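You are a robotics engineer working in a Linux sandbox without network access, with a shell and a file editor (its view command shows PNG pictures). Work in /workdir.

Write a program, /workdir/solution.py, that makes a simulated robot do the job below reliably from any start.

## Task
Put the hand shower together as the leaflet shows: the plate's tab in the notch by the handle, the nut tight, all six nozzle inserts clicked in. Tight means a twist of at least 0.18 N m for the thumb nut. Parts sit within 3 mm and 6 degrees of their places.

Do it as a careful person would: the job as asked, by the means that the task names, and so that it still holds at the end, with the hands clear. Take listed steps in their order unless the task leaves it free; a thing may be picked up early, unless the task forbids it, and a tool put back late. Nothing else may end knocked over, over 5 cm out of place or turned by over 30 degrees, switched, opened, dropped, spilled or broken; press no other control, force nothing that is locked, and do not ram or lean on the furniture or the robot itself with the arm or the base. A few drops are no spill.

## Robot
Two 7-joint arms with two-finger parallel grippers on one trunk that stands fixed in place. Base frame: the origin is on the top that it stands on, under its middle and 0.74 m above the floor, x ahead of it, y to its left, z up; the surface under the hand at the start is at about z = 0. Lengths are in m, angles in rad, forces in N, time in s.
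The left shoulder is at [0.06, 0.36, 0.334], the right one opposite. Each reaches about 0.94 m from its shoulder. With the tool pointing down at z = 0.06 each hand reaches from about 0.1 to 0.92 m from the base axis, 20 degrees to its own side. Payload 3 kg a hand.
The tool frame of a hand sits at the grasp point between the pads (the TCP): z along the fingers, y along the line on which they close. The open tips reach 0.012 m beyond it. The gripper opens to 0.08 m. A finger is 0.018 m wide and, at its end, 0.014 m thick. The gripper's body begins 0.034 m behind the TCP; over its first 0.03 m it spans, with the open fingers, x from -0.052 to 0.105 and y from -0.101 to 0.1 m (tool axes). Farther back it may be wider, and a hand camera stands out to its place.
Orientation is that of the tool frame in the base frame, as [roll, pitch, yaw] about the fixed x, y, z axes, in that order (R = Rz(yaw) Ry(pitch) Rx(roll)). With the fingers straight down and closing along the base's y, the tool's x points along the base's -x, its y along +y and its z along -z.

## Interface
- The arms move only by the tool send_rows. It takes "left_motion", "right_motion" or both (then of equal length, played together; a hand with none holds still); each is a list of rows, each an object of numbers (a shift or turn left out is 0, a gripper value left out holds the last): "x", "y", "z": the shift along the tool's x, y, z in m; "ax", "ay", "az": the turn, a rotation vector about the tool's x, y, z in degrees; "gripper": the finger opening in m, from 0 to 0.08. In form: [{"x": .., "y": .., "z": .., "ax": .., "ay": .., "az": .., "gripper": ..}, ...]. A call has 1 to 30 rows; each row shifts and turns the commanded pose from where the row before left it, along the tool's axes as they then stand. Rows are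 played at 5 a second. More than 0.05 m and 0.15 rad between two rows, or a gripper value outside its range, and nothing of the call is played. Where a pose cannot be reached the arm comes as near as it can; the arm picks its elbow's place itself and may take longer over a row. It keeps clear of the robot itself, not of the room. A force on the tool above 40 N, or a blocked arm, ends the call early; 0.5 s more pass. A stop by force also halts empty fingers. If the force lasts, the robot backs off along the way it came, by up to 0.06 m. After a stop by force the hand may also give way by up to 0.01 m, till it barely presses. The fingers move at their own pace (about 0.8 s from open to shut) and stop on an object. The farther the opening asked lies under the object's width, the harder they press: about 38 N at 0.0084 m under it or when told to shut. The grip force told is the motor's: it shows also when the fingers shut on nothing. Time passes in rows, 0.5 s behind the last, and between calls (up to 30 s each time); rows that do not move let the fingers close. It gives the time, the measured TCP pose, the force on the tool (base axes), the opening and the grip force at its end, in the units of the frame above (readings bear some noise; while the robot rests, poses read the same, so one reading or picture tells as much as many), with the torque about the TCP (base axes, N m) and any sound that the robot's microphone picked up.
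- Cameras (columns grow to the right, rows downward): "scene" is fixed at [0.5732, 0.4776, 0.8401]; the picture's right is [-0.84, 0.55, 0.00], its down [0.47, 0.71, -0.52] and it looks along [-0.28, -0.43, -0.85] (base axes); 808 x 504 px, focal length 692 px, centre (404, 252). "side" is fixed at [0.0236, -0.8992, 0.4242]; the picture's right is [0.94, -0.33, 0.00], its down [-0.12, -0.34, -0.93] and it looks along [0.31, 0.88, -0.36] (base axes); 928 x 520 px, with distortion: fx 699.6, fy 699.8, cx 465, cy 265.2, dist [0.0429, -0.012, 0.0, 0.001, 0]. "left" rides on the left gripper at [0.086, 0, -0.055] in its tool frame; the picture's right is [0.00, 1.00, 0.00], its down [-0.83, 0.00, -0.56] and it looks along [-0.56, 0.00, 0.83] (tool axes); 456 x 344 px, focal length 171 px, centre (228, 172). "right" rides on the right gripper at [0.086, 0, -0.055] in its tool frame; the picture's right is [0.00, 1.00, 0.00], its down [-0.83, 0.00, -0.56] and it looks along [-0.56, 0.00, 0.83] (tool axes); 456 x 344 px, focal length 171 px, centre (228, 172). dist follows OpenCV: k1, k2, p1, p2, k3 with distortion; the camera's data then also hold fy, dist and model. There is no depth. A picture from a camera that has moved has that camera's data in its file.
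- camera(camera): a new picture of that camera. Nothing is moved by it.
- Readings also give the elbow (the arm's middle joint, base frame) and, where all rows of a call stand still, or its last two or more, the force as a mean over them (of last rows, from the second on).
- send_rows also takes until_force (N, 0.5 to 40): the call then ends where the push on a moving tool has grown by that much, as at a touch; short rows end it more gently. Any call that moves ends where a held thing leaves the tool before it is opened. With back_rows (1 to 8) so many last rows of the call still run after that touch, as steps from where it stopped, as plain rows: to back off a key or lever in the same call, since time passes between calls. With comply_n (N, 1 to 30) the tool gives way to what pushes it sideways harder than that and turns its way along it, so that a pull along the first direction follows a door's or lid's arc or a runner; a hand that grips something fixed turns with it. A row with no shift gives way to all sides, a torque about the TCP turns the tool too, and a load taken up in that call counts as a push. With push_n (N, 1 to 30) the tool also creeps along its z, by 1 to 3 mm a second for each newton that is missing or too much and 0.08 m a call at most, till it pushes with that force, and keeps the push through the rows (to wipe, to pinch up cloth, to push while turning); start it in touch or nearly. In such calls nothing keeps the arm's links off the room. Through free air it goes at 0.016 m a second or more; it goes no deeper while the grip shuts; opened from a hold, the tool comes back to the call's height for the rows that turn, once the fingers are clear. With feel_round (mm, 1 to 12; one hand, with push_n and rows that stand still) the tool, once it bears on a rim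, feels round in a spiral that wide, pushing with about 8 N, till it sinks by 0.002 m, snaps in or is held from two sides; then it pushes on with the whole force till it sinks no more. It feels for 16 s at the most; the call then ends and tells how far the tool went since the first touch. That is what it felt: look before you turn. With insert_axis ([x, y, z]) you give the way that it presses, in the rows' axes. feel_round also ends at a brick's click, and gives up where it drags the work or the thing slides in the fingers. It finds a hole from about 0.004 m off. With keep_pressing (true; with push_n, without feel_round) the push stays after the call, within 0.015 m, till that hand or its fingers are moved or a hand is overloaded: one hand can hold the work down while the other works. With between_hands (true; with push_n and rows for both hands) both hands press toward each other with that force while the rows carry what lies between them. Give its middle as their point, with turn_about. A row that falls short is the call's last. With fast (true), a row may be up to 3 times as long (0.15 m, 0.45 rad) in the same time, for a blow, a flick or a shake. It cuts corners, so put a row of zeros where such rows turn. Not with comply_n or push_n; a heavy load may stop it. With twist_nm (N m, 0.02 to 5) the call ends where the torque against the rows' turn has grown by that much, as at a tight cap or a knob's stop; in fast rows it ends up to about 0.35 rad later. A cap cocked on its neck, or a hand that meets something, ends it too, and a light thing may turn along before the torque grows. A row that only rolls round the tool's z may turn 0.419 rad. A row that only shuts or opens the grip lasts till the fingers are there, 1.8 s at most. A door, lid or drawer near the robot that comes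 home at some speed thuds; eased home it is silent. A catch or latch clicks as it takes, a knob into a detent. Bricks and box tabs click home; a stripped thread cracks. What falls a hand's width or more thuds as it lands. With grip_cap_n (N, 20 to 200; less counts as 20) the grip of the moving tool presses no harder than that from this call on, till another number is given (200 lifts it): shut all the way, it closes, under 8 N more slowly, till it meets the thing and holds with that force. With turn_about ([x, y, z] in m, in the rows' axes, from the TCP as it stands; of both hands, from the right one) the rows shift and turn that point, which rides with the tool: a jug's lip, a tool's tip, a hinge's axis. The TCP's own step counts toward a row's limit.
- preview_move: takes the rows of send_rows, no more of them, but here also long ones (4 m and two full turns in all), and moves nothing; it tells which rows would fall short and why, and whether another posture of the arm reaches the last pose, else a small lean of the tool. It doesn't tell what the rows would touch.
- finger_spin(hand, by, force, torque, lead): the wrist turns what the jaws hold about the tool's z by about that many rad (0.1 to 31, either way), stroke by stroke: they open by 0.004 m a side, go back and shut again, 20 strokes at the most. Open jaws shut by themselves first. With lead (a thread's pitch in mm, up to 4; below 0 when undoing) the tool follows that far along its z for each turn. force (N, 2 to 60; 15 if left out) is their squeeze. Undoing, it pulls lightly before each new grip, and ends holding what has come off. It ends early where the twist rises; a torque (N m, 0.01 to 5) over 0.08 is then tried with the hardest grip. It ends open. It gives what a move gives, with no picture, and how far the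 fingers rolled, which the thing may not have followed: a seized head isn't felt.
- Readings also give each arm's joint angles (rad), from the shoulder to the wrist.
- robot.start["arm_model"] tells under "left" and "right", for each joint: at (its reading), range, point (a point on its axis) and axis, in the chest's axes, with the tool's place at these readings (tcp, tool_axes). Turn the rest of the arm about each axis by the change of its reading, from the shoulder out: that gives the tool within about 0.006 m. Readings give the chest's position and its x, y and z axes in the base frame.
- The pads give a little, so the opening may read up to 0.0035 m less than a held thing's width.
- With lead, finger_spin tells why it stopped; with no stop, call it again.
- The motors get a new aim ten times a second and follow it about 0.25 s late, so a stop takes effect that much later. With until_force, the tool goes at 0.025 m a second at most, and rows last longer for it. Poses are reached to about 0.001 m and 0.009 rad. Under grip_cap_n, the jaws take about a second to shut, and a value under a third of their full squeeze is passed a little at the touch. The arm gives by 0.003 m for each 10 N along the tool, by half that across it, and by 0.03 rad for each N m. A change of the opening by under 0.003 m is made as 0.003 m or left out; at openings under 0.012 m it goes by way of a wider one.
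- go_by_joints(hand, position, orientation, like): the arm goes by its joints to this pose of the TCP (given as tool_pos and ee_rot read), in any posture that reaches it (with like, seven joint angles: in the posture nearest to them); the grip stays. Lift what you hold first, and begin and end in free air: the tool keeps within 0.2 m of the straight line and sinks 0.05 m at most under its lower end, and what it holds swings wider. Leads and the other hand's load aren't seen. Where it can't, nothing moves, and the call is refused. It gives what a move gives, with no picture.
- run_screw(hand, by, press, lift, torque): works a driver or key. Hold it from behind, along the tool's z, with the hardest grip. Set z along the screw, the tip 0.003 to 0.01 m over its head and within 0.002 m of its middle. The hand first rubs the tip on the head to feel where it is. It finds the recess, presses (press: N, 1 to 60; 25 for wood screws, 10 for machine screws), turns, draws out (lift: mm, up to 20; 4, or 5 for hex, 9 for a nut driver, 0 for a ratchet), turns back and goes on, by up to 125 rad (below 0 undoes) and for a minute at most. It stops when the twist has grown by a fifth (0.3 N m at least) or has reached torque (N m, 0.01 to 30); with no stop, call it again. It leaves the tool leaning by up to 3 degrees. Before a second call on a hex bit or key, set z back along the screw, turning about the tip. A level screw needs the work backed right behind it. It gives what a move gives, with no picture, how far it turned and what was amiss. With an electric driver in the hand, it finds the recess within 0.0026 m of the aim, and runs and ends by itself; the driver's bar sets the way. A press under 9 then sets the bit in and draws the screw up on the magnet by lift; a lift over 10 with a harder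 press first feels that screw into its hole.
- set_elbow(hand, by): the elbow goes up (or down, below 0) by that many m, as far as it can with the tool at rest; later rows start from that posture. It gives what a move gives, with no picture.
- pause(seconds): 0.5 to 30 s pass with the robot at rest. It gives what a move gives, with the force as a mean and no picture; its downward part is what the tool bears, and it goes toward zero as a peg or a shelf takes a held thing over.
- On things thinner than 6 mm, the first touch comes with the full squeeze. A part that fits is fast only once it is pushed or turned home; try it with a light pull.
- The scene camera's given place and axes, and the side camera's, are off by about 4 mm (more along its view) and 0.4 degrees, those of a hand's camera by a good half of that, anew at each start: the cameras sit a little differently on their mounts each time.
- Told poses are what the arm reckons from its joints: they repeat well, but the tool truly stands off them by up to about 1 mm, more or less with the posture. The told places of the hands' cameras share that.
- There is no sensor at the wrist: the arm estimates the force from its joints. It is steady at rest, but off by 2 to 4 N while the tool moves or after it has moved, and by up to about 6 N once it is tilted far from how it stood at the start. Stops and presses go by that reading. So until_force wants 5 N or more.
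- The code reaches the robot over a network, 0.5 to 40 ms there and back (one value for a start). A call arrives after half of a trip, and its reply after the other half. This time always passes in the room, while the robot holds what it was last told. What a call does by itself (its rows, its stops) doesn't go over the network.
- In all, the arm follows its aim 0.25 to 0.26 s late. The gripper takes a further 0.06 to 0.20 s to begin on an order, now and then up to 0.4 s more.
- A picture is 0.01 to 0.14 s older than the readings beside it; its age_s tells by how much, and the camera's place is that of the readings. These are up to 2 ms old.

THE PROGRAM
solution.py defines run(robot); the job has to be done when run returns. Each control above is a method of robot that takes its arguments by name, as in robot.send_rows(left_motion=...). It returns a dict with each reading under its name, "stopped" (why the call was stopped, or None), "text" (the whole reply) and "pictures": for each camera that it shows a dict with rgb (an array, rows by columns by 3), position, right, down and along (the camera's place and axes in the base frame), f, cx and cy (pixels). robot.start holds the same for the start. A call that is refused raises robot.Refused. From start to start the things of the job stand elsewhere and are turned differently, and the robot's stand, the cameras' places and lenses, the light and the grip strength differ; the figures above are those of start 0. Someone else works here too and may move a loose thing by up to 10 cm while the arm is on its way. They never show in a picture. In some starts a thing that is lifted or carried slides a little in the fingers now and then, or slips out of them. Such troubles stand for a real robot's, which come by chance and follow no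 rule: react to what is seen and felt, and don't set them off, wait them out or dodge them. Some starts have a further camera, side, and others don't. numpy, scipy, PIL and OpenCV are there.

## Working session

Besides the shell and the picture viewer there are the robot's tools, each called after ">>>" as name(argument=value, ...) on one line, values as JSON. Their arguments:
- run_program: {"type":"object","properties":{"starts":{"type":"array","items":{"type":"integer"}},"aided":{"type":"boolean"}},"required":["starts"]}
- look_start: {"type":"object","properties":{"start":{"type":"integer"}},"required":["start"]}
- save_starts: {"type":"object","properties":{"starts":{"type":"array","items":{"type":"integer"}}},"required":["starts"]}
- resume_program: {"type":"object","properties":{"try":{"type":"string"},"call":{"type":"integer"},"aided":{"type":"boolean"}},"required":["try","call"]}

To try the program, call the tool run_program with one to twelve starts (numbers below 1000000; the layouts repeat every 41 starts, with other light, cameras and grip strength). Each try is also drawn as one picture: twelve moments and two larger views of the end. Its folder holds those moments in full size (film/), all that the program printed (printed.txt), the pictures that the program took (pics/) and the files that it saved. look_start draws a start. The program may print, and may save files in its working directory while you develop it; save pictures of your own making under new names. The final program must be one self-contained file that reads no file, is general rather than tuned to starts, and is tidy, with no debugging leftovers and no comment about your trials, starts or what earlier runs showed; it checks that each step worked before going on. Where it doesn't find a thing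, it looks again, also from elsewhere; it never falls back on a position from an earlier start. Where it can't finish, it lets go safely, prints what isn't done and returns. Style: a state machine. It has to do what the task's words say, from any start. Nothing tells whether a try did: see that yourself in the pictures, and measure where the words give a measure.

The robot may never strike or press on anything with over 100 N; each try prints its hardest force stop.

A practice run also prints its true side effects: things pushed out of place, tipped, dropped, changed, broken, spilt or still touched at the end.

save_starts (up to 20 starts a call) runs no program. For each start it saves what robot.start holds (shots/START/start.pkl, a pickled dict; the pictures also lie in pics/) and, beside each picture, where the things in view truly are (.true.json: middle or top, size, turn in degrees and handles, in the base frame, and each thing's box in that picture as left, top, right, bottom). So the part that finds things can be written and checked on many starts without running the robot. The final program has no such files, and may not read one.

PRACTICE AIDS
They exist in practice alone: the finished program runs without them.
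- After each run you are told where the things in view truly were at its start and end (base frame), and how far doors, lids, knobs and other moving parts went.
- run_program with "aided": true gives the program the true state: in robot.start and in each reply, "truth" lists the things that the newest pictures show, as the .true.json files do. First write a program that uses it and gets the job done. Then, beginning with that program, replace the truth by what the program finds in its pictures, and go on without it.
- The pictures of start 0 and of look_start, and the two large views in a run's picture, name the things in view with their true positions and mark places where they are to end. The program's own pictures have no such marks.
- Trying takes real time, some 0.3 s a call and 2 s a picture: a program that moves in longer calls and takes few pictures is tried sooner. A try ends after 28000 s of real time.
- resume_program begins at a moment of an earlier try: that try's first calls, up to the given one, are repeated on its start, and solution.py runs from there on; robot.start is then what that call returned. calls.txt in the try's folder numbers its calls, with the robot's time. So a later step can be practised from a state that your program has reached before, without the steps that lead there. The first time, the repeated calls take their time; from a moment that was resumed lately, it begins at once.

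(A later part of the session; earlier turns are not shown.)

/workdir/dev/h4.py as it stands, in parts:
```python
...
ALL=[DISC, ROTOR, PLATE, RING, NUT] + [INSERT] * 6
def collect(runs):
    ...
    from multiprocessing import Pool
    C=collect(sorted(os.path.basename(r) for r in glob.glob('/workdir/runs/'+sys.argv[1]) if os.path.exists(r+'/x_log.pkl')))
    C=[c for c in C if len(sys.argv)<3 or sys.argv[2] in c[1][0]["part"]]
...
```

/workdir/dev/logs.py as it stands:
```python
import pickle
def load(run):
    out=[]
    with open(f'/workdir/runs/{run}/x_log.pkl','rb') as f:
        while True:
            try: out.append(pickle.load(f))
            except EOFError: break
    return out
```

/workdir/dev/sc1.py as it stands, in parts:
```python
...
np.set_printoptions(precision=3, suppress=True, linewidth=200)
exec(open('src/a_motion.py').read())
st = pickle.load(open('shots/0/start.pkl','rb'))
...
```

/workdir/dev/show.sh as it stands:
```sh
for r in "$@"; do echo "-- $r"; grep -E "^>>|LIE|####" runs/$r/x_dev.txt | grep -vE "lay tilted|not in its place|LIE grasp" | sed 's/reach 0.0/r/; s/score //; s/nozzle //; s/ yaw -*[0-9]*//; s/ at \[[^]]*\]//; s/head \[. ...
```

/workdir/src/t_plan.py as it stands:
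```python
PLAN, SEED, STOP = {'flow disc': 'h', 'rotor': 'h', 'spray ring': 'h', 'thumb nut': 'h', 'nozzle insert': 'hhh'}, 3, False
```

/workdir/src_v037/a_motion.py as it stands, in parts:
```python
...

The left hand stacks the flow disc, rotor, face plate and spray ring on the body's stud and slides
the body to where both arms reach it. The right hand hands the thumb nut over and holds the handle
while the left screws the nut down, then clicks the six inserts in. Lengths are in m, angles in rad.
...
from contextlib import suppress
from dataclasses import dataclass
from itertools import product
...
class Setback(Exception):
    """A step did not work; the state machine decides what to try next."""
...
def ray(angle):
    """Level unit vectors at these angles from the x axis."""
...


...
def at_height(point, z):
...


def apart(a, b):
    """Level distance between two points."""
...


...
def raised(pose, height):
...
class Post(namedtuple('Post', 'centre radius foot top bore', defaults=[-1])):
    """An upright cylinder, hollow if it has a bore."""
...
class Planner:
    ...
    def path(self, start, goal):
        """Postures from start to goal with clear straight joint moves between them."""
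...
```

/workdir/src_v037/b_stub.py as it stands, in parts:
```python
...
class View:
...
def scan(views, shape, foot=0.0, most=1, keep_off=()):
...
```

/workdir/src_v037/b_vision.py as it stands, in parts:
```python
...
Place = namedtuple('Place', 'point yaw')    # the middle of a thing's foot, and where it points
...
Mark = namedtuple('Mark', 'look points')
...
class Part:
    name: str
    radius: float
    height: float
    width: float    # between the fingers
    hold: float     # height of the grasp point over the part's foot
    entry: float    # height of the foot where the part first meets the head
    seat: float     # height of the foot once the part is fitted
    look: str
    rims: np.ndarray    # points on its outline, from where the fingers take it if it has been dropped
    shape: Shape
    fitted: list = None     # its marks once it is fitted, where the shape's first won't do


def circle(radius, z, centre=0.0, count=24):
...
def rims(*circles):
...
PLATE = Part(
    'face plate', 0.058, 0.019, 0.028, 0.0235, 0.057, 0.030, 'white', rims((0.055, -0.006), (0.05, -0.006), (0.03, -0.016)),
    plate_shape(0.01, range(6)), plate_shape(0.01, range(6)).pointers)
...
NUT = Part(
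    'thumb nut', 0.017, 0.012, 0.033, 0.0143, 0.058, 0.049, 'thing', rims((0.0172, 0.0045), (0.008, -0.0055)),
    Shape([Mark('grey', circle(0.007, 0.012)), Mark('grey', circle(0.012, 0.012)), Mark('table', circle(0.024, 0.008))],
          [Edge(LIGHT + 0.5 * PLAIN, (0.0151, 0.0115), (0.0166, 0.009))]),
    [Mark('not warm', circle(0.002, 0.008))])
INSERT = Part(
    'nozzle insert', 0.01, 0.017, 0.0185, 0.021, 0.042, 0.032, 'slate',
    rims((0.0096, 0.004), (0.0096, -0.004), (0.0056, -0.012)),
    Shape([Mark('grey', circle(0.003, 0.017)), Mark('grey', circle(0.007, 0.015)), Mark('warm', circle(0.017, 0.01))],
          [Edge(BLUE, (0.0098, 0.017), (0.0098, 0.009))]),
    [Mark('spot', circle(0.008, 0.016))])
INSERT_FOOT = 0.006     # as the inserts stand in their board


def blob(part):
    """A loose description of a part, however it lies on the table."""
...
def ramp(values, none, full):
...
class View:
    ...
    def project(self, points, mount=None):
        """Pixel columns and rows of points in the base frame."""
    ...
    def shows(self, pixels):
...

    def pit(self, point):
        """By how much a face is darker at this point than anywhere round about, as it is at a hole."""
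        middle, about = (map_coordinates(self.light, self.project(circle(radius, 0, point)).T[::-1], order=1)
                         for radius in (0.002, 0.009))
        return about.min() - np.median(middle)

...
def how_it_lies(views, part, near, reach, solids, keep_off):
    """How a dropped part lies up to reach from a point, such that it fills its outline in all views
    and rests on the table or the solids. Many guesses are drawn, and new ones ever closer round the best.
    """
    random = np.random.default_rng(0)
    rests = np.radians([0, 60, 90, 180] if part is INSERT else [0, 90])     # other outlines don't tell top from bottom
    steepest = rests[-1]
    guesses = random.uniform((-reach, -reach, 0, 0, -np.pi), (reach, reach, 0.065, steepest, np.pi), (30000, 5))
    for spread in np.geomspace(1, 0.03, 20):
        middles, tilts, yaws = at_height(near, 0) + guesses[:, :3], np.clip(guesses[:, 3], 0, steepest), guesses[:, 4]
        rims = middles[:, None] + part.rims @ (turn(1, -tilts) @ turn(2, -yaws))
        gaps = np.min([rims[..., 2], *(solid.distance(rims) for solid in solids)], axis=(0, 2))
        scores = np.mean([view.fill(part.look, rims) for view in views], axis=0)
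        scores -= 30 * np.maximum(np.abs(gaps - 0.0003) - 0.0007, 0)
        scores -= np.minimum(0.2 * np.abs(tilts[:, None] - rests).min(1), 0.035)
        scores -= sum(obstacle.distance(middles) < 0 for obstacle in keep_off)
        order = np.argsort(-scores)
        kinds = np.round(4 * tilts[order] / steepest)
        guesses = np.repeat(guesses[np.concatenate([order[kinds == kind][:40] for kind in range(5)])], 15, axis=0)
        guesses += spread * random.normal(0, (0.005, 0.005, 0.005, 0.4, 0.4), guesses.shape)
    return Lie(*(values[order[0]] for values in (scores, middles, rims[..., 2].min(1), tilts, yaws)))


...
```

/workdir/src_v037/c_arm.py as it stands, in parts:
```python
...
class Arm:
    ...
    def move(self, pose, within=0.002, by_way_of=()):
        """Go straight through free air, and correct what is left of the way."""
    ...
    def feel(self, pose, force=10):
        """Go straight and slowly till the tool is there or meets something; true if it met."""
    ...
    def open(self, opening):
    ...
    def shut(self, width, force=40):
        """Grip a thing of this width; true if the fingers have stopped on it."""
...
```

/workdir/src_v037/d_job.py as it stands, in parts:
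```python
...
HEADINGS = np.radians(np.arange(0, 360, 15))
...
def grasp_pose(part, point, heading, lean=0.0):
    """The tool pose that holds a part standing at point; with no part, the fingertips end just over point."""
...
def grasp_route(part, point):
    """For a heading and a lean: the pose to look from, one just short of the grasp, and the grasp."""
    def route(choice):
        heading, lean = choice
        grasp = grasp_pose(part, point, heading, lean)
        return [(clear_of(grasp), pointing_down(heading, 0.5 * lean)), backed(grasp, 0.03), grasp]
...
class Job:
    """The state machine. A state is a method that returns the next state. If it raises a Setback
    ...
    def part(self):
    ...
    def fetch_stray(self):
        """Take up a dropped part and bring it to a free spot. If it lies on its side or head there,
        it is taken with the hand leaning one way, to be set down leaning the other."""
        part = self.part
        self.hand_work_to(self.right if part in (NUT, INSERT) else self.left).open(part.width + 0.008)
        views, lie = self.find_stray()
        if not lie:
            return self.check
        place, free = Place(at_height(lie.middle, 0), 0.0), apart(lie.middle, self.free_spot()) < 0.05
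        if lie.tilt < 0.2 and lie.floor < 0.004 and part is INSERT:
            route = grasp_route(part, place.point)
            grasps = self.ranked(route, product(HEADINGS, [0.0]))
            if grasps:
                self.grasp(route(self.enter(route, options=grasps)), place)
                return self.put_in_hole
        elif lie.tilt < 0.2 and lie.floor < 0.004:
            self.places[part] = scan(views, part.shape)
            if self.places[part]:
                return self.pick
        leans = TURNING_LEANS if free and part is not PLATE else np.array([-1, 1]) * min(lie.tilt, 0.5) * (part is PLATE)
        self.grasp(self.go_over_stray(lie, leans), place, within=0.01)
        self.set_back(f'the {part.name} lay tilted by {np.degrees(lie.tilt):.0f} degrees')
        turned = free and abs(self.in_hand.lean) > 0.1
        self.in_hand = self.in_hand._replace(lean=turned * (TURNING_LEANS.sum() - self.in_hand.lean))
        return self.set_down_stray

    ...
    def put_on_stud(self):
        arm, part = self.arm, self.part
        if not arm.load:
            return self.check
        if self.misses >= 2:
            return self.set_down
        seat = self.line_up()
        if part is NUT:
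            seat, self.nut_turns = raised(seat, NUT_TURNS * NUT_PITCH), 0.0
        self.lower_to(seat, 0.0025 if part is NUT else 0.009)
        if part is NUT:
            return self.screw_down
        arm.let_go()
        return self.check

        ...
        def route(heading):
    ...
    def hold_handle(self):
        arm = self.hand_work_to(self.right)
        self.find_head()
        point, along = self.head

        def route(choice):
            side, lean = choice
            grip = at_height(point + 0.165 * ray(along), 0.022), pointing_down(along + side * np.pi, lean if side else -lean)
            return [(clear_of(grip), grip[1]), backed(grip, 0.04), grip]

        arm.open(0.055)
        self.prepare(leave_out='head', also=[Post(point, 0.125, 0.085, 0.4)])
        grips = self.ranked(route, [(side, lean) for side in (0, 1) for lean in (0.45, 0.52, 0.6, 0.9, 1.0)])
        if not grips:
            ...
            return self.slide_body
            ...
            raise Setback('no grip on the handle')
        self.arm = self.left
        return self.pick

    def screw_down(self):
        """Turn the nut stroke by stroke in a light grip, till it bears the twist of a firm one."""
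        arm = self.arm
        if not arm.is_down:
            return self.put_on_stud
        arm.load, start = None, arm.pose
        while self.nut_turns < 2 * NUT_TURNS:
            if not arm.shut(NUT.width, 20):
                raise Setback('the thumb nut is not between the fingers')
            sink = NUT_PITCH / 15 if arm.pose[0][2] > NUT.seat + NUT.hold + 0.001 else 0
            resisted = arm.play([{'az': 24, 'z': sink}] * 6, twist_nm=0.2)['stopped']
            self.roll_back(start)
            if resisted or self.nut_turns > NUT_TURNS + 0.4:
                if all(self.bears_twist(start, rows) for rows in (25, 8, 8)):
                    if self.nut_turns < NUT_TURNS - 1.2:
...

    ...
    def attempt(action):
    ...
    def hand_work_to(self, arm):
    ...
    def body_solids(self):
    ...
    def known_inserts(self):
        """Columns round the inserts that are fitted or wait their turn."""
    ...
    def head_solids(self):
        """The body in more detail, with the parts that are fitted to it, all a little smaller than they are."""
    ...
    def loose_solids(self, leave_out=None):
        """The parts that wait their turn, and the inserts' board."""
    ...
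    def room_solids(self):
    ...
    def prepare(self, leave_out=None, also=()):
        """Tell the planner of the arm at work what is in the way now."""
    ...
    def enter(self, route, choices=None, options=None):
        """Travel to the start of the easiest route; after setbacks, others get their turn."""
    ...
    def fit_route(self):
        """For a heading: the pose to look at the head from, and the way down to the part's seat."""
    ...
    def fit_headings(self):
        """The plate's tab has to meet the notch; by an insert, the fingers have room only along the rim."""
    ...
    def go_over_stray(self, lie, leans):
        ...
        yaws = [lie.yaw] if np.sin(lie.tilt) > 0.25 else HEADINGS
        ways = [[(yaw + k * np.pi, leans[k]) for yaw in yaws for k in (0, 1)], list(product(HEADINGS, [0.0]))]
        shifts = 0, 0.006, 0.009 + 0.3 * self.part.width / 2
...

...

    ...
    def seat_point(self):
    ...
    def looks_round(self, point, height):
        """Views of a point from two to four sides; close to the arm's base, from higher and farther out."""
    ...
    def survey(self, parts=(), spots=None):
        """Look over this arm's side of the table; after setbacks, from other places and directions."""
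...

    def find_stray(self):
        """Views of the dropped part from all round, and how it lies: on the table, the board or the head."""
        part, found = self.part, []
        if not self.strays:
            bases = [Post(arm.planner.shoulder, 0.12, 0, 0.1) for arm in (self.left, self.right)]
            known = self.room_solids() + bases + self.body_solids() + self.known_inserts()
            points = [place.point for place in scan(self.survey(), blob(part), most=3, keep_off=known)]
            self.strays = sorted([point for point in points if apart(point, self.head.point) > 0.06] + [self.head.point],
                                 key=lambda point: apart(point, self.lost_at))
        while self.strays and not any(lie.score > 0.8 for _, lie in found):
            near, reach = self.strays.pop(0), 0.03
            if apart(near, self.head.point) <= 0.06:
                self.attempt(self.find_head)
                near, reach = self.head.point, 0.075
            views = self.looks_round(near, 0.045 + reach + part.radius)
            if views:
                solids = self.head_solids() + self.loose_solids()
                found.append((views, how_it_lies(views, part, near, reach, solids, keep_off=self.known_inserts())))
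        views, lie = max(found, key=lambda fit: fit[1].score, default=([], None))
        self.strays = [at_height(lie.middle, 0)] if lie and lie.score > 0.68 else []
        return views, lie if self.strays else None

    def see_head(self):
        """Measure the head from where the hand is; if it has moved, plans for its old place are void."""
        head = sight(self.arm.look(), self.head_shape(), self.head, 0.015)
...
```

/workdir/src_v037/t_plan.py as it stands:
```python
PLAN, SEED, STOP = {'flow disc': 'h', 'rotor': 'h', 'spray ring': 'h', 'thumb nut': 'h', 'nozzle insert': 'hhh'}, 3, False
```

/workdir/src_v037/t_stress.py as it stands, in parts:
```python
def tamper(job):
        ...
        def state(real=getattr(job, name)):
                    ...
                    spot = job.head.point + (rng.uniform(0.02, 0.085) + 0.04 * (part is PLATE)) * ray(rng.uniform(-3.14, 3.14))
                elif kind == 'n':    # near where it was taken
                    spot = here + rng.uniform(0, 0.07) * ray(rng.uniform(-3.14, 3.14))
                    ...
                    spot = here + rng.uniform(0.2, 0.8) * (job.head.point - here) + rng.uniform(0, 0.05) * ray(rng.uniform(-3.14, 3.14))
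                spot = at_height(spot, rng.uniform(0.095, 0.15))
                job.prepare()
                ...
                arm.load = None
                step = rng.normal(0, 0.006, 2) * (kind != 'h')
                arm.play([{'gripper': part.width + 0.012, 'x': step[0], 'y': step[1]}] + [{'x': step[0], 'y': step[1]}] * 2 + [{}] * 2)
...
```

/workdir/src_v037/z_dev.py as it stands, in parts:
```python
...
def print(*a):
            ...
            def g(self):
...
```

View /workdir/dev/m.png

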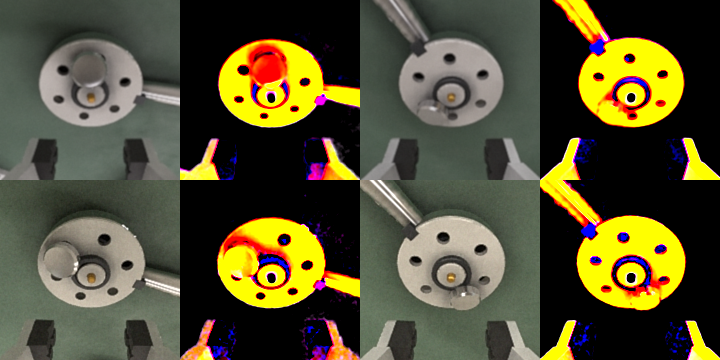

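```bash
cd /workdir/dev; cat > k10.py <<'E'
from h4 import *
from dataclasses import replace
def fill(self,look,rims):
    px=self.project(rims[...,:16,:]);c=px.mean(-2,keepdims=True);d=px-c;d/=np.linalg.norm(d,axis=-1,keepdims=True)+1e-9
    f=lambda p:map_coordinates(self.light,np.moveaxis(p,-1,0)[::-1],order=1,mode='nearest')
    return ramp(np.abs(f(px+1.5*d)-f(px-1.5*d)),0.02,.12).mean(-1)
def one(case):
    run,G,ts,r,ins,standing=case; e=G[0]
    View.fill=fill
    J=Job.__new__(Job); J.head=Place(*e['head']); J.to_fit=ALL[-7:]; J.empty_holes=e['empty'];J.board=None;J.places={INSERT:[]}
    V=[View(g['pic'],g['mount']) for g in G]
    lie=how_it_lies(V,replace(NUT,rims=rims((.016,.004),(.012,-.0055))),J.head.point,.05,J.head_solids(),[Post(J.head.point,.024,0,1),Post(J.head.point,1,-1,.044),Post(J.head.point,1,-1,1,.056)])
    t=[t for g in G for t in g['truth'] if t['name']=='thumb nut']
    return f"{run} {e['n']} {lie.score:.2f} tilt {np.degrees(lie.tilt):.0f} r {apart(lie.middle,J.head.point)*1e3:.0f} z {lie.middle[2]*1e3:.0f} "+(str(((np.array(t[0]['centre'])-lie.middle)*1e3).round()) if t else '')
from multiprocessing import Pool
C=collect(sorted(os.path.basename(r) for r in glob.glob('/workdir/runs/03*') if os.path.exists(r+'/x_log.pkl')))
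C=[c for c in C if c[3]['reach']>.05 and (c[1][0]['part']=='thumb nut' or c[1][0]['part']=='spray ring' and 0)]
with Pool(2) as P:
    for r in P.imap(one,C): print(r)
E
timeout 550 python3 k10.py
```

```text
034_start38 101 0.82 tilt 90 r 24 z 61 [ 67.  70. -55.]
034_start38 144 0.80 tilt 66 r 32 z 53 [ -7.  80. -47.]
036_start50 55 0.96 tilt 0 r 53 z 45 [0. 1. 1.]
037_start46 88 0.84 tilt 90 r 24 z 63 [ 29.  26. -12.]
037_start47 97 0.92 tilt 0 r 51 z 44 [-2.  0.  2.]
037_start49 205 0.86 tilt 14 r 33 z 50 [-1.  1. -0.]
```

```bash
cd /workdir; python3 - <<'E'
import re
p='src/b_vision.py';s=open(p).read()
s=s.replace("""    fitted: list = None     # its marks once it is fitted, where the shape's first won't do
""","""    fitted: list = None     # its marks once it is fitted, where the shape's first won't do
    rests: tuple = (0, 90)  # the tilts, in degrees, at which it tends to lie and which its outline tells apart
""")
s=s.replace("""    [Mark('spot', circle(0.008, 0.016))])
""","""    [Mark('spot', circle(0.008, 0.016))], (0, 60, 90, 180))
NUT_ON_PLATE = replace(NUT, look=None, rims=rims((0.016, 0.004), (0.012, -0.0055)), rests=(0, 15, 30))
""")
s=s.replace("""    rests = np.radians([0, 60, 90, 180] if part is INSERT else [0, 90])     # other outlines don't tell top from bottom
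""","""    rests = np.radians(part.rests)
""")
s=s.replace("""        scores = np.mean([view.fill(part.look, rims) for view in views], axis=0)
""","""        scores = np.mean([view.fill(part.look, rims) if part.look else view.contrast(rims[:, :16]) for view in views], axis=0)
""")
s=s.replace("""    def pit(self, point):
        \"\"\"By how much a face is darker at this point than anywhere round about, as it is at a hole.\"\"\"
        middle, about = (map_coordinates(self.light, self.project(circle(radius, 0, point)).T[::-1], order=1)
                         for radius in (0.002, 0.009))
""","""    def light_at(self, pixels):
        return map_coordinates(self.light, np.moveaxis(pixels, -1, 0)[::-1], order=1, mode='nearest')

    def contrast(self, rim):
        \"\"\"How much of a rim runs along a step in brightness (0 to 1).\"\"\"
        pixels = self.project(rim)
        outward = pixels - pixels.mean(-2, keepdims=True)
        outward *= 1.5 / np.maximum(np.linalg.norm(outward, axis=-1, keepdims=True), 1e-3)
        return ramp(np.abs(self.light_at(pixels + outward) - self.light_at(pixels - outward)), 0.02, 0.12).mean(-1)

    def pit(self, point):
        \"\"\"By how much a face is darker at this point than anywhere round about, as it is at a hole.\"\"\"
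        middle, about = (self.light_at(self.project(circle(radius, 0, point))) for radius in (0.002, 0.009))
""")
open(p,'w').write(s)
p='src/a_motion.py';s=open(p).read()
s=s.replace("from dataclasses import dataclass","from dataclasses import dataclass, replace")
open(p,'w').write(s)
E
cd dev; cat > k10.py <<'E'
from h4 import *
def one(case):
    run,G=case; e=G[0]
    J=Job.__new__(Job); J.head=Place(*e['head']); J.to_fit=ALL[-7:]; J.empty_holes=e['empty'];J.board=None;J.places={INSERT:[]}
    V=[View(g['pic'],g['mount']) for g in G]
    lie=how_it_lies(V,NUT_ON_PLATE,J.head.point,.06,J.head_solids(),[Post(J.head.point,.026,0,1),Post(J.head.point,1,-1,.04)])
    t=[t for g in G for t in g['truth'] or [] if t['name']=='thumb nut']
    return f"{run} {e['n']} {lie.score:.2f} tilt {np.degrees(lie.tilt):.0f} r {apart(lie.middle,J.head.point)*1e3:.0f} z {lie.middle[2]*1e3:.0f} "+(str(((np.array(t[0]['centre'])-lie.middle)*1e3).round()) if t else '')
from multiprocessing import Pool
C=[]
for run in sorted(os.path.basename(r) for r in glob.glob('/workdir/runs/0[23]*') if os.path.exists(r+'/x_lies.pkl')):
    f=open(f'/workdir/runs/{run}/x_lies.pkl','rb');R=[]
    while True:
        try:R.append(pickle.load(f))
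        except EOFError:break
    R=[r for r in R if r['part']=='thumb nut' and r['reach']>.05][:2]
    if R:
        L=logs.load(run); C+=[(run,L[r['n']:r['n']+r['count']]) for r in R]
with Pool(2) as P:
    for r in P.imap(one,C): print(r)
E
timeout 550 python3 k10.py
```

```text
034_start38 101 0.74 tilt 30 r 27 z 52 [ 58.  20. -46.]
034_start38 101 0.74 tilt 30 r 27 z 52 [ 58.  20. -46.]
036_start50 55 0.96 tilt 0 r 53 z 46 [0. 1. 0.]
036_start50 55 0.96 tilt 0 r 53 z 46 [0. 1. 0.]
037_start46 88 0.84 tilt 15 r 31 z 49 [ 0. -3.  2.]
037_start46 114 0.84 tilt 4 r 32 z 50 [0. 2. 1.]
037_start47 97 0.93 tilt 14 r 51 z 46 [-1.  1. -0.]
037_start49 205 0.90 tilt 11 r 32 z 51 [-1.  1. -1.]
037_start49 218 0.89 tilt 13 r 32 z 51 [-1.  1. -1.]
```

```bash
cd /workdir/dev; cat > k11.py <<'E'
exec(open('k10.py').read().split('C=[]')[0])
C=[]
for run in sorted(os.path.basename(r) for r in glob.glob('/workdir/runs/03[3-7]*') if os.path.exists(r+'/x_log.pkl')):
    L=logs.load(run); G=[e for e in L if 'calibrate' in e['stack'][:1] and e['hand']=='right'][-4:]
    if len(G)==4:
        nxt=L[G[-1]['n']+1]
        G=[dict(g,mount=nxt['mount'],head=nxt['head']) for g in G]
        C.append((run,G[1:]))
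with Pool(2) as P:
    for r in P.imap(one,C[:14]): print(r)
E
timeout 550 python3 k11.py
```

```text
033_start25 27 0.73 tilt 30 r 29 z 52 [-195. -651.  -46.]
033_start26 27 0.72 tilt 30 r 29 z 52 [-177. -602.  -46.]
033_start27 41 0.72 tilt 16 r 34 z 48 [ -25. -479.  -42.]
033_start28 31 0.72 tilt 30 r 29 z 52 [-185. -618.  -46.]
033_start29 27 0.71 tilt 30 r 29 z 51 [-118. -553.  -45.]
033_start32 32 0.73 tilt 16 r 33 z 49 [-136. -613.  -43.]
033_start33 36 0.71 tilt 15 r 33 z 47 [ -48. -655.  -41.]
033_start34 32 0.73 tilt 16 r 33 z 48 [ -10. -665.  -42.]
033_start35 32 0.72 tilt 29 r 30 z 51 [-152. -636.  -45.]
034_start37 69 0.71 tilt 30 r 29 z 51 [-165. -613.  -45.]
034_start38 79 0.71 tilt 13 r 35 z 47 [ -72. -626.  -41.]
036_start30 38 0.72 tilt 4 r 35 z 46 [ -22. -444.  -40.]
036_start45 28 0.68 tilt 15 r 34 z 47 [-125. -640.  -41.]
036_start50 29 0.70 tilt 17 r 34 z 48 [-138. -637.  -42.]
```

```bash
cd /workdir; python3 - <<'E'
p='src/d_job.py';s=open(p).read()
old=s[s.index("        self.hand_work_to(self.right if part in (NUT, INSERT) else self.left).open(part.width + 0.008)"):s.index("        views, lie = self.find_stray()")]
s=s.replace(old,"""        usual, other = (self.right, self.left) if part in (NUT, INSERT) else (self.left, self.right)
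        self.hand_work_to(usual if self.setbacks % 9 < 7 else other).open(part.width + (0.02 if part is PLATE else 0.008))
""")
old=s[s.index("        ways = [[(yaw + k * np.pi"):s.index("            def route(choice):\n                foot = at_height(lie.middle")]
s=s.replace(old,"""        ways = [[(yaw + k * np.pi, share * leans[k]) for yaw in yaws for k in (0, 1)] for share in (1, 0)]
        ways += [list(product(HEADINGS, lean)) for lean in ([0.0], [-0.4, 0.5])]
        shifts = [0] if self.part is PLATE else [0, 0.006, 0.009 + 0.3 * self.part.width / 2]
        ways, self.misses = ways[self.misses % 3:], self.misses + 1
        for choices, shift, depth in product(ways, shifts, (0.009, 0.004, 0.001)):
""")
old=s[s.index("    def find_stray(self):"):s.index("        views, lie = max(found")]
s=s.replace(old,'''    def find_stray(self):
        """Views of the dropped part from all round, and how it lies: on the table, the board or the head."""
        part, found = self.part, []
        bases = [Post(arm.planner.shoulder, 0.12, 0, 0.1) for arm in (self.left, self.right)]
        known = self.room_solids() + bases + self.known_inserts()
        if not self.strays:
            points = [place.point for place in scan(self.survey(), blob(part), most=3, keep_off=known + self.body_solids())]
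            self.strays = sorted([point for point in points if apart(point, self.head.point) > 0.06] + [self.head.point],
                                 key=lambda point: apart(point, self.lost_at))
        while self.strays and not any(lie.score > 0.8 for _, lie in found):
            near, reach = self.strays.pop(0), 0.03
            on_head = apart(near, self.head.point) <= 0.06
            if on_head:
                self.attempt(self.find_head)
                near, reach = self.head.point, 0.075
            views = self.looks_round(near, 0.045 + reach + part.radius)
            solids = self.head_solids() + self.loose_solids()
            if views:
                found.append((views, how_it_lies(views, part, near, reach, solids, keep_off=known)))
            if views and on_head and part is NUT:
                off_plate = [Post(near, 0.026, 0, 1), Post(near, 1, -1, 0.04)]
                lie = how_it_lies(views, NUT_ON_PLATE, near, 0.06, solids, keep_off=off_plate)
                found += [(views, lie)] * int(lie.score > 0.8)
''')
open(p,'w').write(s)
p='src/b_vision.py';s=open(p).read()
s=s.replace("""NUT_ON_PLATE = replace(NUT, look=None, rims=rims((0.016, 0.004), (0.012, -0.0055)), rests=(0, 15, 30))
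INSERT_FOOT = 0.006     # as the inserts stand in their board
""","""INSERT_FOOT = 0.006     # as the inserts stand in their board
# On the plate, the nut has no look of its own; only the rim of its top shows.
NUT_ON_PLATE = replace(NUT, look=None, rims=rims((0.016, 0.004), (0.012, -0.0055)), rests=(0, 15, 30))
""")
open(p,'w').write(s)
E
cat dev/fk.sh; cat src/b_stub.py | head -40; time bash dev/fk.sh 0 20
```

```text
cd /workdir; A=$(seq $1 2 $2); B=$(seq $(($1+1)) 2 $2)
(OMP_NUM_THREADS=1 python dev/fake.py $A > /tmp/fa.txt 2>&1 &  OMP_NUM_THREADS=1 python dev/fake.py $B > /tmp/fb.txt 2>&1; wait); cat /tmp/fa.txt /tmp/fb.txt | cut -c1-330

TRUTH = []
class View:
    def __init__(self, picture, mount, load=None):
        self.truth, self.mount = list(TRUTH), mount
    def pit(self, point):
        return 0
    def match(self, marks, point, yaw, unseen):
        return np.array([float(any(apart(p.point, point) < .004 and abs(p.point[2] - point[2]) < .009 for n in NAMES.values() for p in true_places(self, n) if n != 'shower body'))])
NAMES = {id(p.shape): p.name for p in (DISC, ROTOR, PLATE, RING, NUT, INSERT)}
def true_places(view, name):
    out = []
    for t in view.truth:
        if t['name'] == name:
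            yaw = np.radians(t['yaw'])
            back = {'shower body': 0.073, 'face plate': 0.0035}.get(name, 0)
            p = at_height(np.array(t['centre']) - back * ray(yaw), t['foot_top_z'][0])
            if name == 'leaflet':
                yaw += np.pi / 2
                p = p - 0.0965 * ray(yaw)
            out.append(Place(p, yaw))
    return out
def sight(view, shape, guess, reach):
    near = [p for p in true_places(view, NAMES.get(id(shape), 'shower body')) if apart(p.point, guess.point) < reach and abs(p.point[2] - guess.point[2]) < 0.009]
    return min(near, key=lambda p: apart(p.point, guess.point)) if near else None
def scan(views, shape, foot=0.0, most=1, keep_off=()):
    return [p for v in views[:1] for p in true_places(v, NAMES.get(id(shape), 'shower body')) if p.point[2] < 0.01][:most]
def find_leaflet(views):
    return true_places(views[0], 'leaflet')[0]
def fit_mount(views, shape, places):
    return np.zeros(6), places[-1]
0 2 4 6 8 10 12 14 16 18 20 1 3 5 7 9 11 13 15 17 19 
real	1m7.309s
user	2m10.769s
sys	0m0.182s
```

```bash
cd /workdir; python3 - <<'E'
p='src/d_job.py';s=open(p).read()
s=s.replace("""        self.arm = self.left
        return self.pick

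    def screw_down""","""        self.arm = self.left
        return self.pick if self.places[NUT] else self.grip_again

    def screw_down""")
s=s.replace("""        arm, part = self.arm, self.part
        arm.open(part.width + 0.009)
        self.prepare(leave_out='head')
        heading = self.enter(self.fit_route(), self.fit_headings())
        self.see_head()
        grip = raised(grasp_pose(part, self.seat_point(), heading), 0.004)
        arm.move(raised(grip, 0.03), 0.0006)
        if arm.feel(grip) or not arm.shut(part.width):
            raise Setback(f'no grip on the {part.name}')
""","""        arm = self.arm
        if arm is self.right or not self.right.gripping:
            return self.hold_handle
        arm.open(NUT.width + 0.009)
        self.prepare(leave_out='head')
        heading = self.enter(self.fit_route(), self.fit_headings())
        self.see_head()
        grip = raised(grasp_pose(NUT, self.seat_point(), heading), 0.004)
        arm.move(raised(grip, 0.03), 0.0006)
        if arm.feel(grip) or not arm.shut(NUT.width):
            raise Setback('no grip on the thumb nut')
""")
open(p,'w').write(s)
p='src/t_stress.py';s=open(p).read()
s=s.replace("""                elif kind == 'n':""","""                elif kind == 's':    # just over the stud
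                    spot = job.head.point + rng.uniform(0.008, 0.03) * ray(rng.uniform(-3.14, 3.14))
                elif kind == 'n':""")
s=s.replace("spot = at_height(spot, rng.uniform(0.095, 0.15))","spot = at_height(spot, 0.093 if kind == 's' else rng.uniform(0.095, 0.15))")
s=s.replace("(kind != 'h')","(kind not in 'hs')")
open(p,'w').write(s)
open('src/t_plan.py','w').write("\n\nPLAN, SEED, STOP = {'face plate': 'h', 'thumb nut': 'ss'}, 5, True\n")
E
bash dev/mk.sh dev "t_plan.py t_stress.py"
```

```text
(no output)
```

>>> run_program(starts=[49,46,3,12,20], aided=true)

```text
start 49: the program ran to its end; ended at 644 s after 507 calls; force stops 0; side effects: hs body is still touched; hs nut is still touched; picture: runs/038_start49/film.png
truly, at the start (base frame, m): shower body middle [0.292, -0.308, 0.028], turned -81.0 degrees; flow disc middle [0.357, -0.068, 0.005], turned -93.0 degrees; rotor middle [0.319, 0.015, 0.006], turned -115.0 degrees; face plate middle [0.444, 0.063, 0.01], turned -94.0 degrees; spray ring middle [0.276, 0.083, 0.004], turned -103.0 degrees; nozzle insert middle [0.399, -0.375, 0.015], turned -90.0 degrees; nozzle insert middle [0.399, -0.43, 0.015], turned -90.0 degrees; nozzle insert middle [0.399, -0.485, 0.015], turned -90.0 degrees; nozzle insert middle [0.451, -0.375, 0.015], turned -90.0 degrees; nozzle insert middle [0.451, -0.43, 0.015], turned -90.0 degrees; nozzle insert middle [0.451, -0.485, 0.015], turned -90.0 degrees; thumb nut middle [0.317, -0.487, 0.006], turned -125.0 degrees; leaflet middle [0.606, -0.244, 0.133], turned -87.0 degrees
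truly, at the end (base frame, m): shower body middle [0.301, 0.036, 0.028], turned -90.0 degrees; flow disc middle [0.3, 0.109, 0.017], turned -121.0 degrees; rotor middle [0.3, 0.109, 0.027], turned -124.0 degrees; face plate middle [0.301, 0.106, 0.04], turned -89.0 degrees; spray ring middle [0.301, 0.11, 0.044], turned -83.0 degrees; nozzle insert middle [0.399, -0.375, 0.015], turned -90.0 degrees; nozzle insert middle [0.399, -0.43, 0.015], turned -90.0 degrees; nozzle insert middle [0.399, -0.485, 0.015], turned -90.0 degrees; nozzle insert middle [0.451, -0.375, 0.015], turned -90.0 degrees; nozzle insert middle [0.451, -0.43, 0.015], turned -90.0 degrees; nozzle insert middle [0.451, -0.485, 0.015], turned -90.0 degrees; thumb nut middle [0.399, 0.208, 0.083], turned -172.0 degrees; leaflet middle [0.606, -0.244, 0.133], turned -87.0 degrees

start 46: the program ran to its end; ended at 724 s after 626 calls; force stops 0; side effects: hs body is still touched; hs nut is still touched; picture: runs/038_start46/film.png
truly, at the start (base frame, m): shower body middle [0.233, -0.307, 0.028], turned -85.0 degrees; flow disc middle [0.258, -0.046, 0.005], turned -105.0 degrees; rotor middle [0.113, 0.033, 0.006], turned -76.0 degrees; face plate middle [0.402, 0.017, 0.01], turned -86.0 degrees; spray ring middle [0.221, 0.071, 0.004], turned -105.0 degrees; nozzle insert middle [0.349, -0.375, 0.015], turned -90.0 degrees; nozzle insert middle [0.349, -0.43, 0.015], turned -90.0 degrees; nozzle insert middle [0.349, -0.485, 0.015], turned -90.0 degrees; nozzle insert middle [0.401, -0.375, 0.015], turned -90.0 degrees; nozzle insert middle [0.401, -0.43, 0.015], turned -90.0 degrees; nozzle insert middle [0.401, -0.485, 0.015], turned -90.0 degrees; thumb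 nut middle [0.122, -0.49, 0.006], turned -108.0 degrees; leaflet middle [0.586, -0.193, 0.133], turned -91.0 degrees
truly, at the end (base frame, m): shower body middle [0.285, 0.041, 0.028], turned -100.0 degrees; flow disc middle [0.298, 0.113, 0.017], turned -179.0 degrees; rotor middle [0.298, 0.113, 0.027], turned 165.0 degrees; face plate middle [0.298, 0.11, 0.04], turned -101.0 degrees; spray ring middle [0.298, 0.114, 0.044], turned -76.0 degrees; nozzle insert middle [0.349, -0.375, 0.015], turned -90.0 degrees; nozzle insert middle [0.349, -0.43, 0.015], turned -90.0 degrees; nozzle insert middle [0.349, -0.485, 0.015], turned -90.0 degrees; nozzle insert middle [0.401, -0.375, 0.015], turned -90.0 degrees; nozzle insert middle [0.401, -0.43, 0.015], turned -90.0 degrees; nozzle insert middle [0.401, -0.485, 0.015], turned -90.0 degrees; thumb nut middle [0.401, 0.208, 0.082], turned -57.0 degrees; leaflet middle [0.586, -0.193, 0.133], turned -91.0 degrees

start 3: the program ran to its end; ended at 495 s after 396 calls; force stops 0; side effects: hs body is still touched; hs nut is still touched; picture: runs/038_start3/film.png
truly, at the start (base frame, m): shower body middle [0.239, -0.318, 0.028], turned -94.0 degrees; flow disc middle [0.186, -0.105, 0.005], turned -85.0 degrees; rotor middle [0.231, -0.03, 0.006], turned -62.0 degrees; face plate middle [0.376, -0.073, 0.01], turned -75.0 degrees; spray ring middle [0.374, 0.094, 0.004], turned -127.0 degrees; nozzle insert middle [0.349, -0.425, 0.015], turned -90.0 degrees; nozzle insert middle [0.349, -0.48, 0.015], turned -90.0 degrees; nozzle insert middle [0.349, -0.535, 0.015], turned -90.0 degrees; nozzle insert middle [0.401, -0.425, 0.015], turned -90.0 degrees; nozzle insert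 middle [0.401, -0.48, 0.015], turned -90.0 degrees; nozzle insert middle [0.401, -0.535, 0.015], turned -90.0 degrees; thumb nut middle [0.14, -0.555, 0.006], turned -61.0 degrees; leaflet middle [0.595, -0.285, 0.133], turned -88.0 degrees
truly, at the end (base frame, m): shower body middle [0.288, 0.037, 0.028], turned -97.0 degrees; flow disc middle [0.297, 0.11, 0.017], turned 167.0 degrees; rotor middle [0.297, 0.11, 0.027], turned -140.0 degrees; face plate middle [0.297, 0.107, 0.04], turned -97.0 degrees; spray ring middle [0.296, 0.111, 0.044], turned 115.0 degrees; nozzle insert middle [0.349, -0.425, 0.015], turned -90.0 degrees; nozzle insert middle [0.349, -0.48, 0.015], turned -90.0 degrees; nozzle insert middle [0.349, -0.535, 0.015], turned -90.0 degrees; nozzle insert middle [0.401, -0.425, 0.015], turned -90.0 degrees; nozzle insert middle [0.401, -0.48, 0.015], turned -90.0 degrees; nozzle insert middle [0.401, -0.535, 0.015], turned -90.0 degrees; thumb nut middle [0.401, 0.211, 0.08], turned -82.0 degrees; leaflet middle [0.595, -0.285, 0.133], turned -88.0 degrees

start 12: the program ran to its end; ended at 574 s after 454 calls; force stops 0; side effects: hs body is still touched; hs nut is still touched; picture: runs/038_start12/film.png
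truly, at the start (base frame, m): shower body middle [0.216, -0.274, 0.028], turned -89.0 degrees; flow disc middle [0.164, -0.09, 0.005], turned -59.0 degrees; rotor middle [0.325, 0.055, 0.006], turned -91.0 degrees; face plate middle [0.372, -0.092, 0.01], turned -43.0 degrees; spray ring middle [0.294, 0.129, 0.004], turned -117.0 degrees; nozzle insert middle [0.349, -0.425, 0.015], turned -90.0 degrees; nozzle insert middle [0.349, -0.48, 0.015], turned -90.0 degrees; nozzle insert middle [0.349, -0.535, 0.015], turned -90.0 degrees; nozzle insert middle [0.401, -0.425, 0.015], turned -90.0 degrees; nozzle insert middle [0.401, -0.48, 0.015], turned -90.0 degrees; nozzle insert middle [0.401, -0.535, 0.015], turned -90.0 degrees; thumb nut middle [0.155, -0.455, 0.006], turned -53.0 degrees; leaflet middle [0.597, -0.292, 0.133], turned -94.0 degrees
truly, at the end (base frame, m): shower body middle [0.282, 0.039, 0.028], turned -103.0 degrees; flow disc middle [0.298, 0.11, 0.017], turned -131.0 degrees; rotor middle [0.298, 0.11, 0.027], turned -164.0 degrees; face plate middle [0.298, 0.108, 0.04], turned -103.0 degrees; spray ring middle [0.298, 0.111, 0.044], turned 167.0 degrees; nozzle insert middle [0.349, -0.425, 0.015], turned -90.0 degrees; nozzle insert middle [0.349, -0.48, 0.015], turned -90.0 degrees; nozzle insert middle [0.349, -0.535, 0.015], turned -90.0 degrees; nozzle insert middle [0.401, -0.425, 0.015], turned -90.0 degrees; nozzle insert middle [0.401, -0.48, 0.015], turned -90.0 degrees; nozzle insert middle [0.401, -0.535, 0.015], turned -90.0 degrees; thumb nut middle [0.401, 0.21, 0.082], turned 128.0 degrees; leaflet middle [0.597, -0.292, 0.133], turned -94.0 degrees

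start 20: the program ran to its end; ended at 616 s after 489 calls; force stops 0; side effects: hs body is still touched; hs nut is still touched; picture: runs/038_start20/film.png
truly, at the start (base frame, m): shower body middle [0.22, -0.237, 0.028], turned -70.0 degrees; flow disc middle [0.102, -0.009, 0.005], turned -71.0 degrees; rotor middle [0.181, 0.058, 0.006], turned -62.0 degrees; face plate middle [0.346, 0.035, 0.01], turned -76.0 degrees; spray ring middle [0.393, 0.197, 0.004], turned -69.0 degrees; nozzle insert middle [0.349, -0.325, 0.015], turned -90.0 degrees; nozzle insert middle [0.349, -0.38, 0.015], turned -90.0 degrees; nozzle insert middle [0.349, -0.435, 0.015], turned -90.0 degrees; nozzle insert middle [0.401, -0.325, 0.015], turned -90.0 degrees; nozzle insert middle [0.401, -0.38, 0.015], turned -90.0 degrees; nozzle insert middle [0.401, -0.435, 0.015], turned -90.0 degrees; thumb nut middle [0.252, -0.49, 0.006], turned -58.0 degrees; leaflet middle [0.573, -0.111, 0.133], turned -100.0 degrees
truly, at the end (base frame, m): shower body middle [0.283, 0.039, 0.028], turned -103.0 degrees; flow disc middle [0.299, 0.11, 0.017], turned 61.0 degrees; rotor middle [0.299, 0.11, 0.027], turned -81.0 degrees; face plate middle [0.299, 0.107, 0.04], turned -102.0 degrees; spray ring middle [0.3, 0.11, 0.044], turned -61.0 degrees; nozzle insert middle [0.349, -0.325, 0.015], turned -90.0 degrees; nozzle insert middle [0.349, -0.38, 0.015], turned -90.0 degrees; nozzle insert middle [0.349, -0.435, 0.015], turned -90.0 degrees; nozzle insert middle [0.401, -0.325, 0.015], turned -90.0 degrees; nozzle insert middle [0.401, -0.38, 0.015], turned -90.0 degrees; nozzle insert middle [0.401, -0.435, 0.015], turned -90.0 degrees; thumb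 nut middle [0.4, 0.21, 0.081], turned -56.0 degrees; leaflet middle [0.573, -0.111, 0.133], turned -100.0 degrees
```

```bash
cd /workdir; N=40 bash dev/show.sh 038_start49 038_start46 038_start3 038_start12 038_start20 | grep -vE "(disc|rotor|ring) fitted"
```

```text
-- 038_start49
>> the face plate left the fingers
 LIE 22+4 white r3 0.88 tilt 0 | true off [ 0 -3 -6] tilt 0 h 343
#### drop h of face plate 
 LIE 32+4 white r3 0.75 tilt 0 | true off [0 0 8] tilt 21 h 97
 LIE 36+4 white r3 0.77 tilt 29 | true off [-7 3 -5] tilt 21 h 97
 LIE 40+4 white r3 0.74 tilt 15 | true off [-2 0 -1] tilt 21 h 97
 LIE 45+4 white r75 0.71 tilt 0 | true off [ 1 0 -12] tilt 21 h 97
 LIE 49+4 white r3 0.89 tilt 0 | true off [-1 -3 -7] tilt 0 h 434
>> face plate fitted
#### drop s of thumb nut 
 LIE 83+4 thing r75 0.68 tilt 90 | true off [-48 7 4] tilt 18 h 30
 LIE 83+4 None r6 0.92 tilt 15 | true off [ 0 -1 -1] tilt 18 h 30
 LIE 87+4 thing r3 0.87 tilt 0 | true off [-1 -1 1] tilt 0 h 140
#### drop s of thumb nut 
 LIE 100+4 thing r75 0.70 tilt 90 | true off [-48 5 4] tilt 17 h 32
 LIE 100+4 None r6 0.94 tilt 14 | true off [-2 0 0] tilt 17 h 32
 LIE 104+4 thing r3 0.88 tilt 0 | true off [-1 0 2] tilt 0 h 137
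-- 038_start46
#### drop h of face plate 
 LIE 22+3 white r3 0.77 tilt 0 | true off [ 2 -1 -3] tilt 8 h 112
 LIE 25+4 white r3 0.74 tilt 0 | true off [ 4 -3 -8] tilt 8 h 112
 LIE 29+4 white r3 0.75 tilt 0 | true off [ 4 -3 -8] tilt 8 h 112
 LIE 34+2 white r75 0.76 tilt 66 | true off [ -5 -32 -21] tilt 8 h 112
 LIE 36+4 white r3 0.87 tilt 2 | true off [ 0 4 -7] tilt 0 h 454
>> put_on_stud: the face plate left the fingers
 LIE 48+2 white r75 0.87 tilt 19 | true off [-2 -3 -7] tilt 22 h 86
 LIE 50+4 white r3 0.86 tilt 0 | true off [ 0 -4 -6] tilt 0 h 450
>> face plate fitted
#### drop s of thumb nut 
 LIE 84+4 thing r75 0.70 tilt 90 | true off [-24 64 4] tilt 18 h 31
 LIE 84+4 None r6 0.86 tilt 15 | true off [0 0 0] tilt 18 h 31
 LIE 88+4 thing r3 0.84 tilt 0 | true off [1 0 1] tilt 0 h 140
#### drop s of thumb nut 
 LIE 101+4 thing r75 0.70 tilt 90 | true off [-14 19 5] tilt 20 h 28
 LIE 101+4 None r6 0.81 tilt 15 | true off [ 2 0 -1] tilt 20 h 28
 LIE 105+4 thing r3 0.84 tilt 0 | true off [0 1 1] tilt 0 h 140
-- 038_start3
#### drop h of face plate 
 LIE 22+4 white r3 0.89 tilt 0 | true off [ 0 -3 -6] tilt 0 h 218
>> face plate fitted
#### drop s of thumb nut 
 LIE 56+4 thing r75 0.69 tilt 90 | true off [-10 33 5] tilt 17 h 31
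 LIE 56+4 None r6 0.89 tilt 0 | true off [ 0 -3 2] tilt 17 h 31
 LIE 60+4 thing r3 0.89 tilt 0 | true off [0 0 2] tilt 0 h 141
#### drop s of thumb nut 
 LIE 73+4 thing r75 0.69 tilt 90 | true off [-22 47 4] tilt 17 h 31
 LIE 73+4 None r6 0.87 tilt 15 | true off [ 1 -2 1] tilt 17 h 31
 LIE 77+4 thing r3 0.89 tilt 0 | true off [ 0 -1 1] tilt 0 h 144
-- 038_start12
#### drop h of face plate 
 LIE 22+4 white r3 0.77 tilt 28 | true off [ -3 -10 -5] tilt 18 h 112
 LIE 26+4 white r3 0.74 tilt 0 | true off [-1 3 -7] tilt 18 h 112
 LIE 30+4 white r3 0.73 tilt 0 | true off [ 0 -5 9] tilt 18 h 112
 LIE 35+3 white r75 0.70 tilt 0 | true off [-45 104 -15] tilt 18 h 112
>> fetch_stray: no grip on the face plate: 0.000 apart
 LIE 38+4 white r3 0.92 tilt 0 | true off [ 2 -3 -6] tilt 0 h 118
>> face plate fitted
#### drop s of thumb nut 
 LIE 72+4 thing r75 0.68 tilt 90 | true off [-8 30 5] tilt 21 h 28
 LIE 72+4 None r6 0.85 tilt 13 | true off [1 0 0] tilt 21 h 28
 LIE 76+4 thing r3 0.88 tilt 0 | true off [0 1 1] tilt 0 h 145
#### drop s of thumb nut 
 LIE 89+4 thing r75 0.69 tilt 90 | true off [-45 49 5] tilt 21 h 27
 LIE 89+4 None r6 0.88 tilt 9 | true off [0 0 0] tilt 21 h 27
 LIE 93+4 thing r3 0.88 tilt 0 | true off [0 0 1] tilt 0 h 142
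-- 038_start20
#### drop h of face plate 
 LIE 23+4 white r3 0.90 tilt 0 | true off [ 1 -3 -6] tilt 0 h 256
>> face plate fitted
>> pick: no grip on the thumb nut: 0.000 apart
>> pick: the thumb nut is no longer there
#### drop s of thumb nut 
 LIE 70+4 thing r75 0.67 tilt 90 | true off [-14 21 4] tilt 18 h 28
 LIE 70+4 None r6 0.87 tilt 13 | true off [-2 -2 -2] tilt 18 h 28
 LIE 74+4 thing r3 0.90 tilt 0 | true off [0 1 1] tilt 0 h 142
#### drop s of thumb nut 
 LIE 87+4 thing r75 0.69 tilt 90 | true off [-72 5 4] tilt 18 h 30
 LIE 87+4 None r6 0.95 tilt 15 | true off [0 5 4] tilt 18 h 30
 LIE 91+4 thing r3 0.90 tilt 0 | true off [-1 0 1] tilt 0 h 140
```

```bash
cd /workdir; sed -i 's/found += \[(views, lie)\] \* int(lie.score > 0.8)/found += [(views, lie)] * int(lie.score > 0.78)/' src/d_job.py; printf "\n\nPLAN, SEED, STOP = {'flow disc': 's', 'rotor': 's', 'face plate': 's', 'spray ring': 's'}, 6, True\n" > src/t_plan.py; bash dev/mk.sh dev "t_plan.py t_stress.py"
```

```text
(no output)
```

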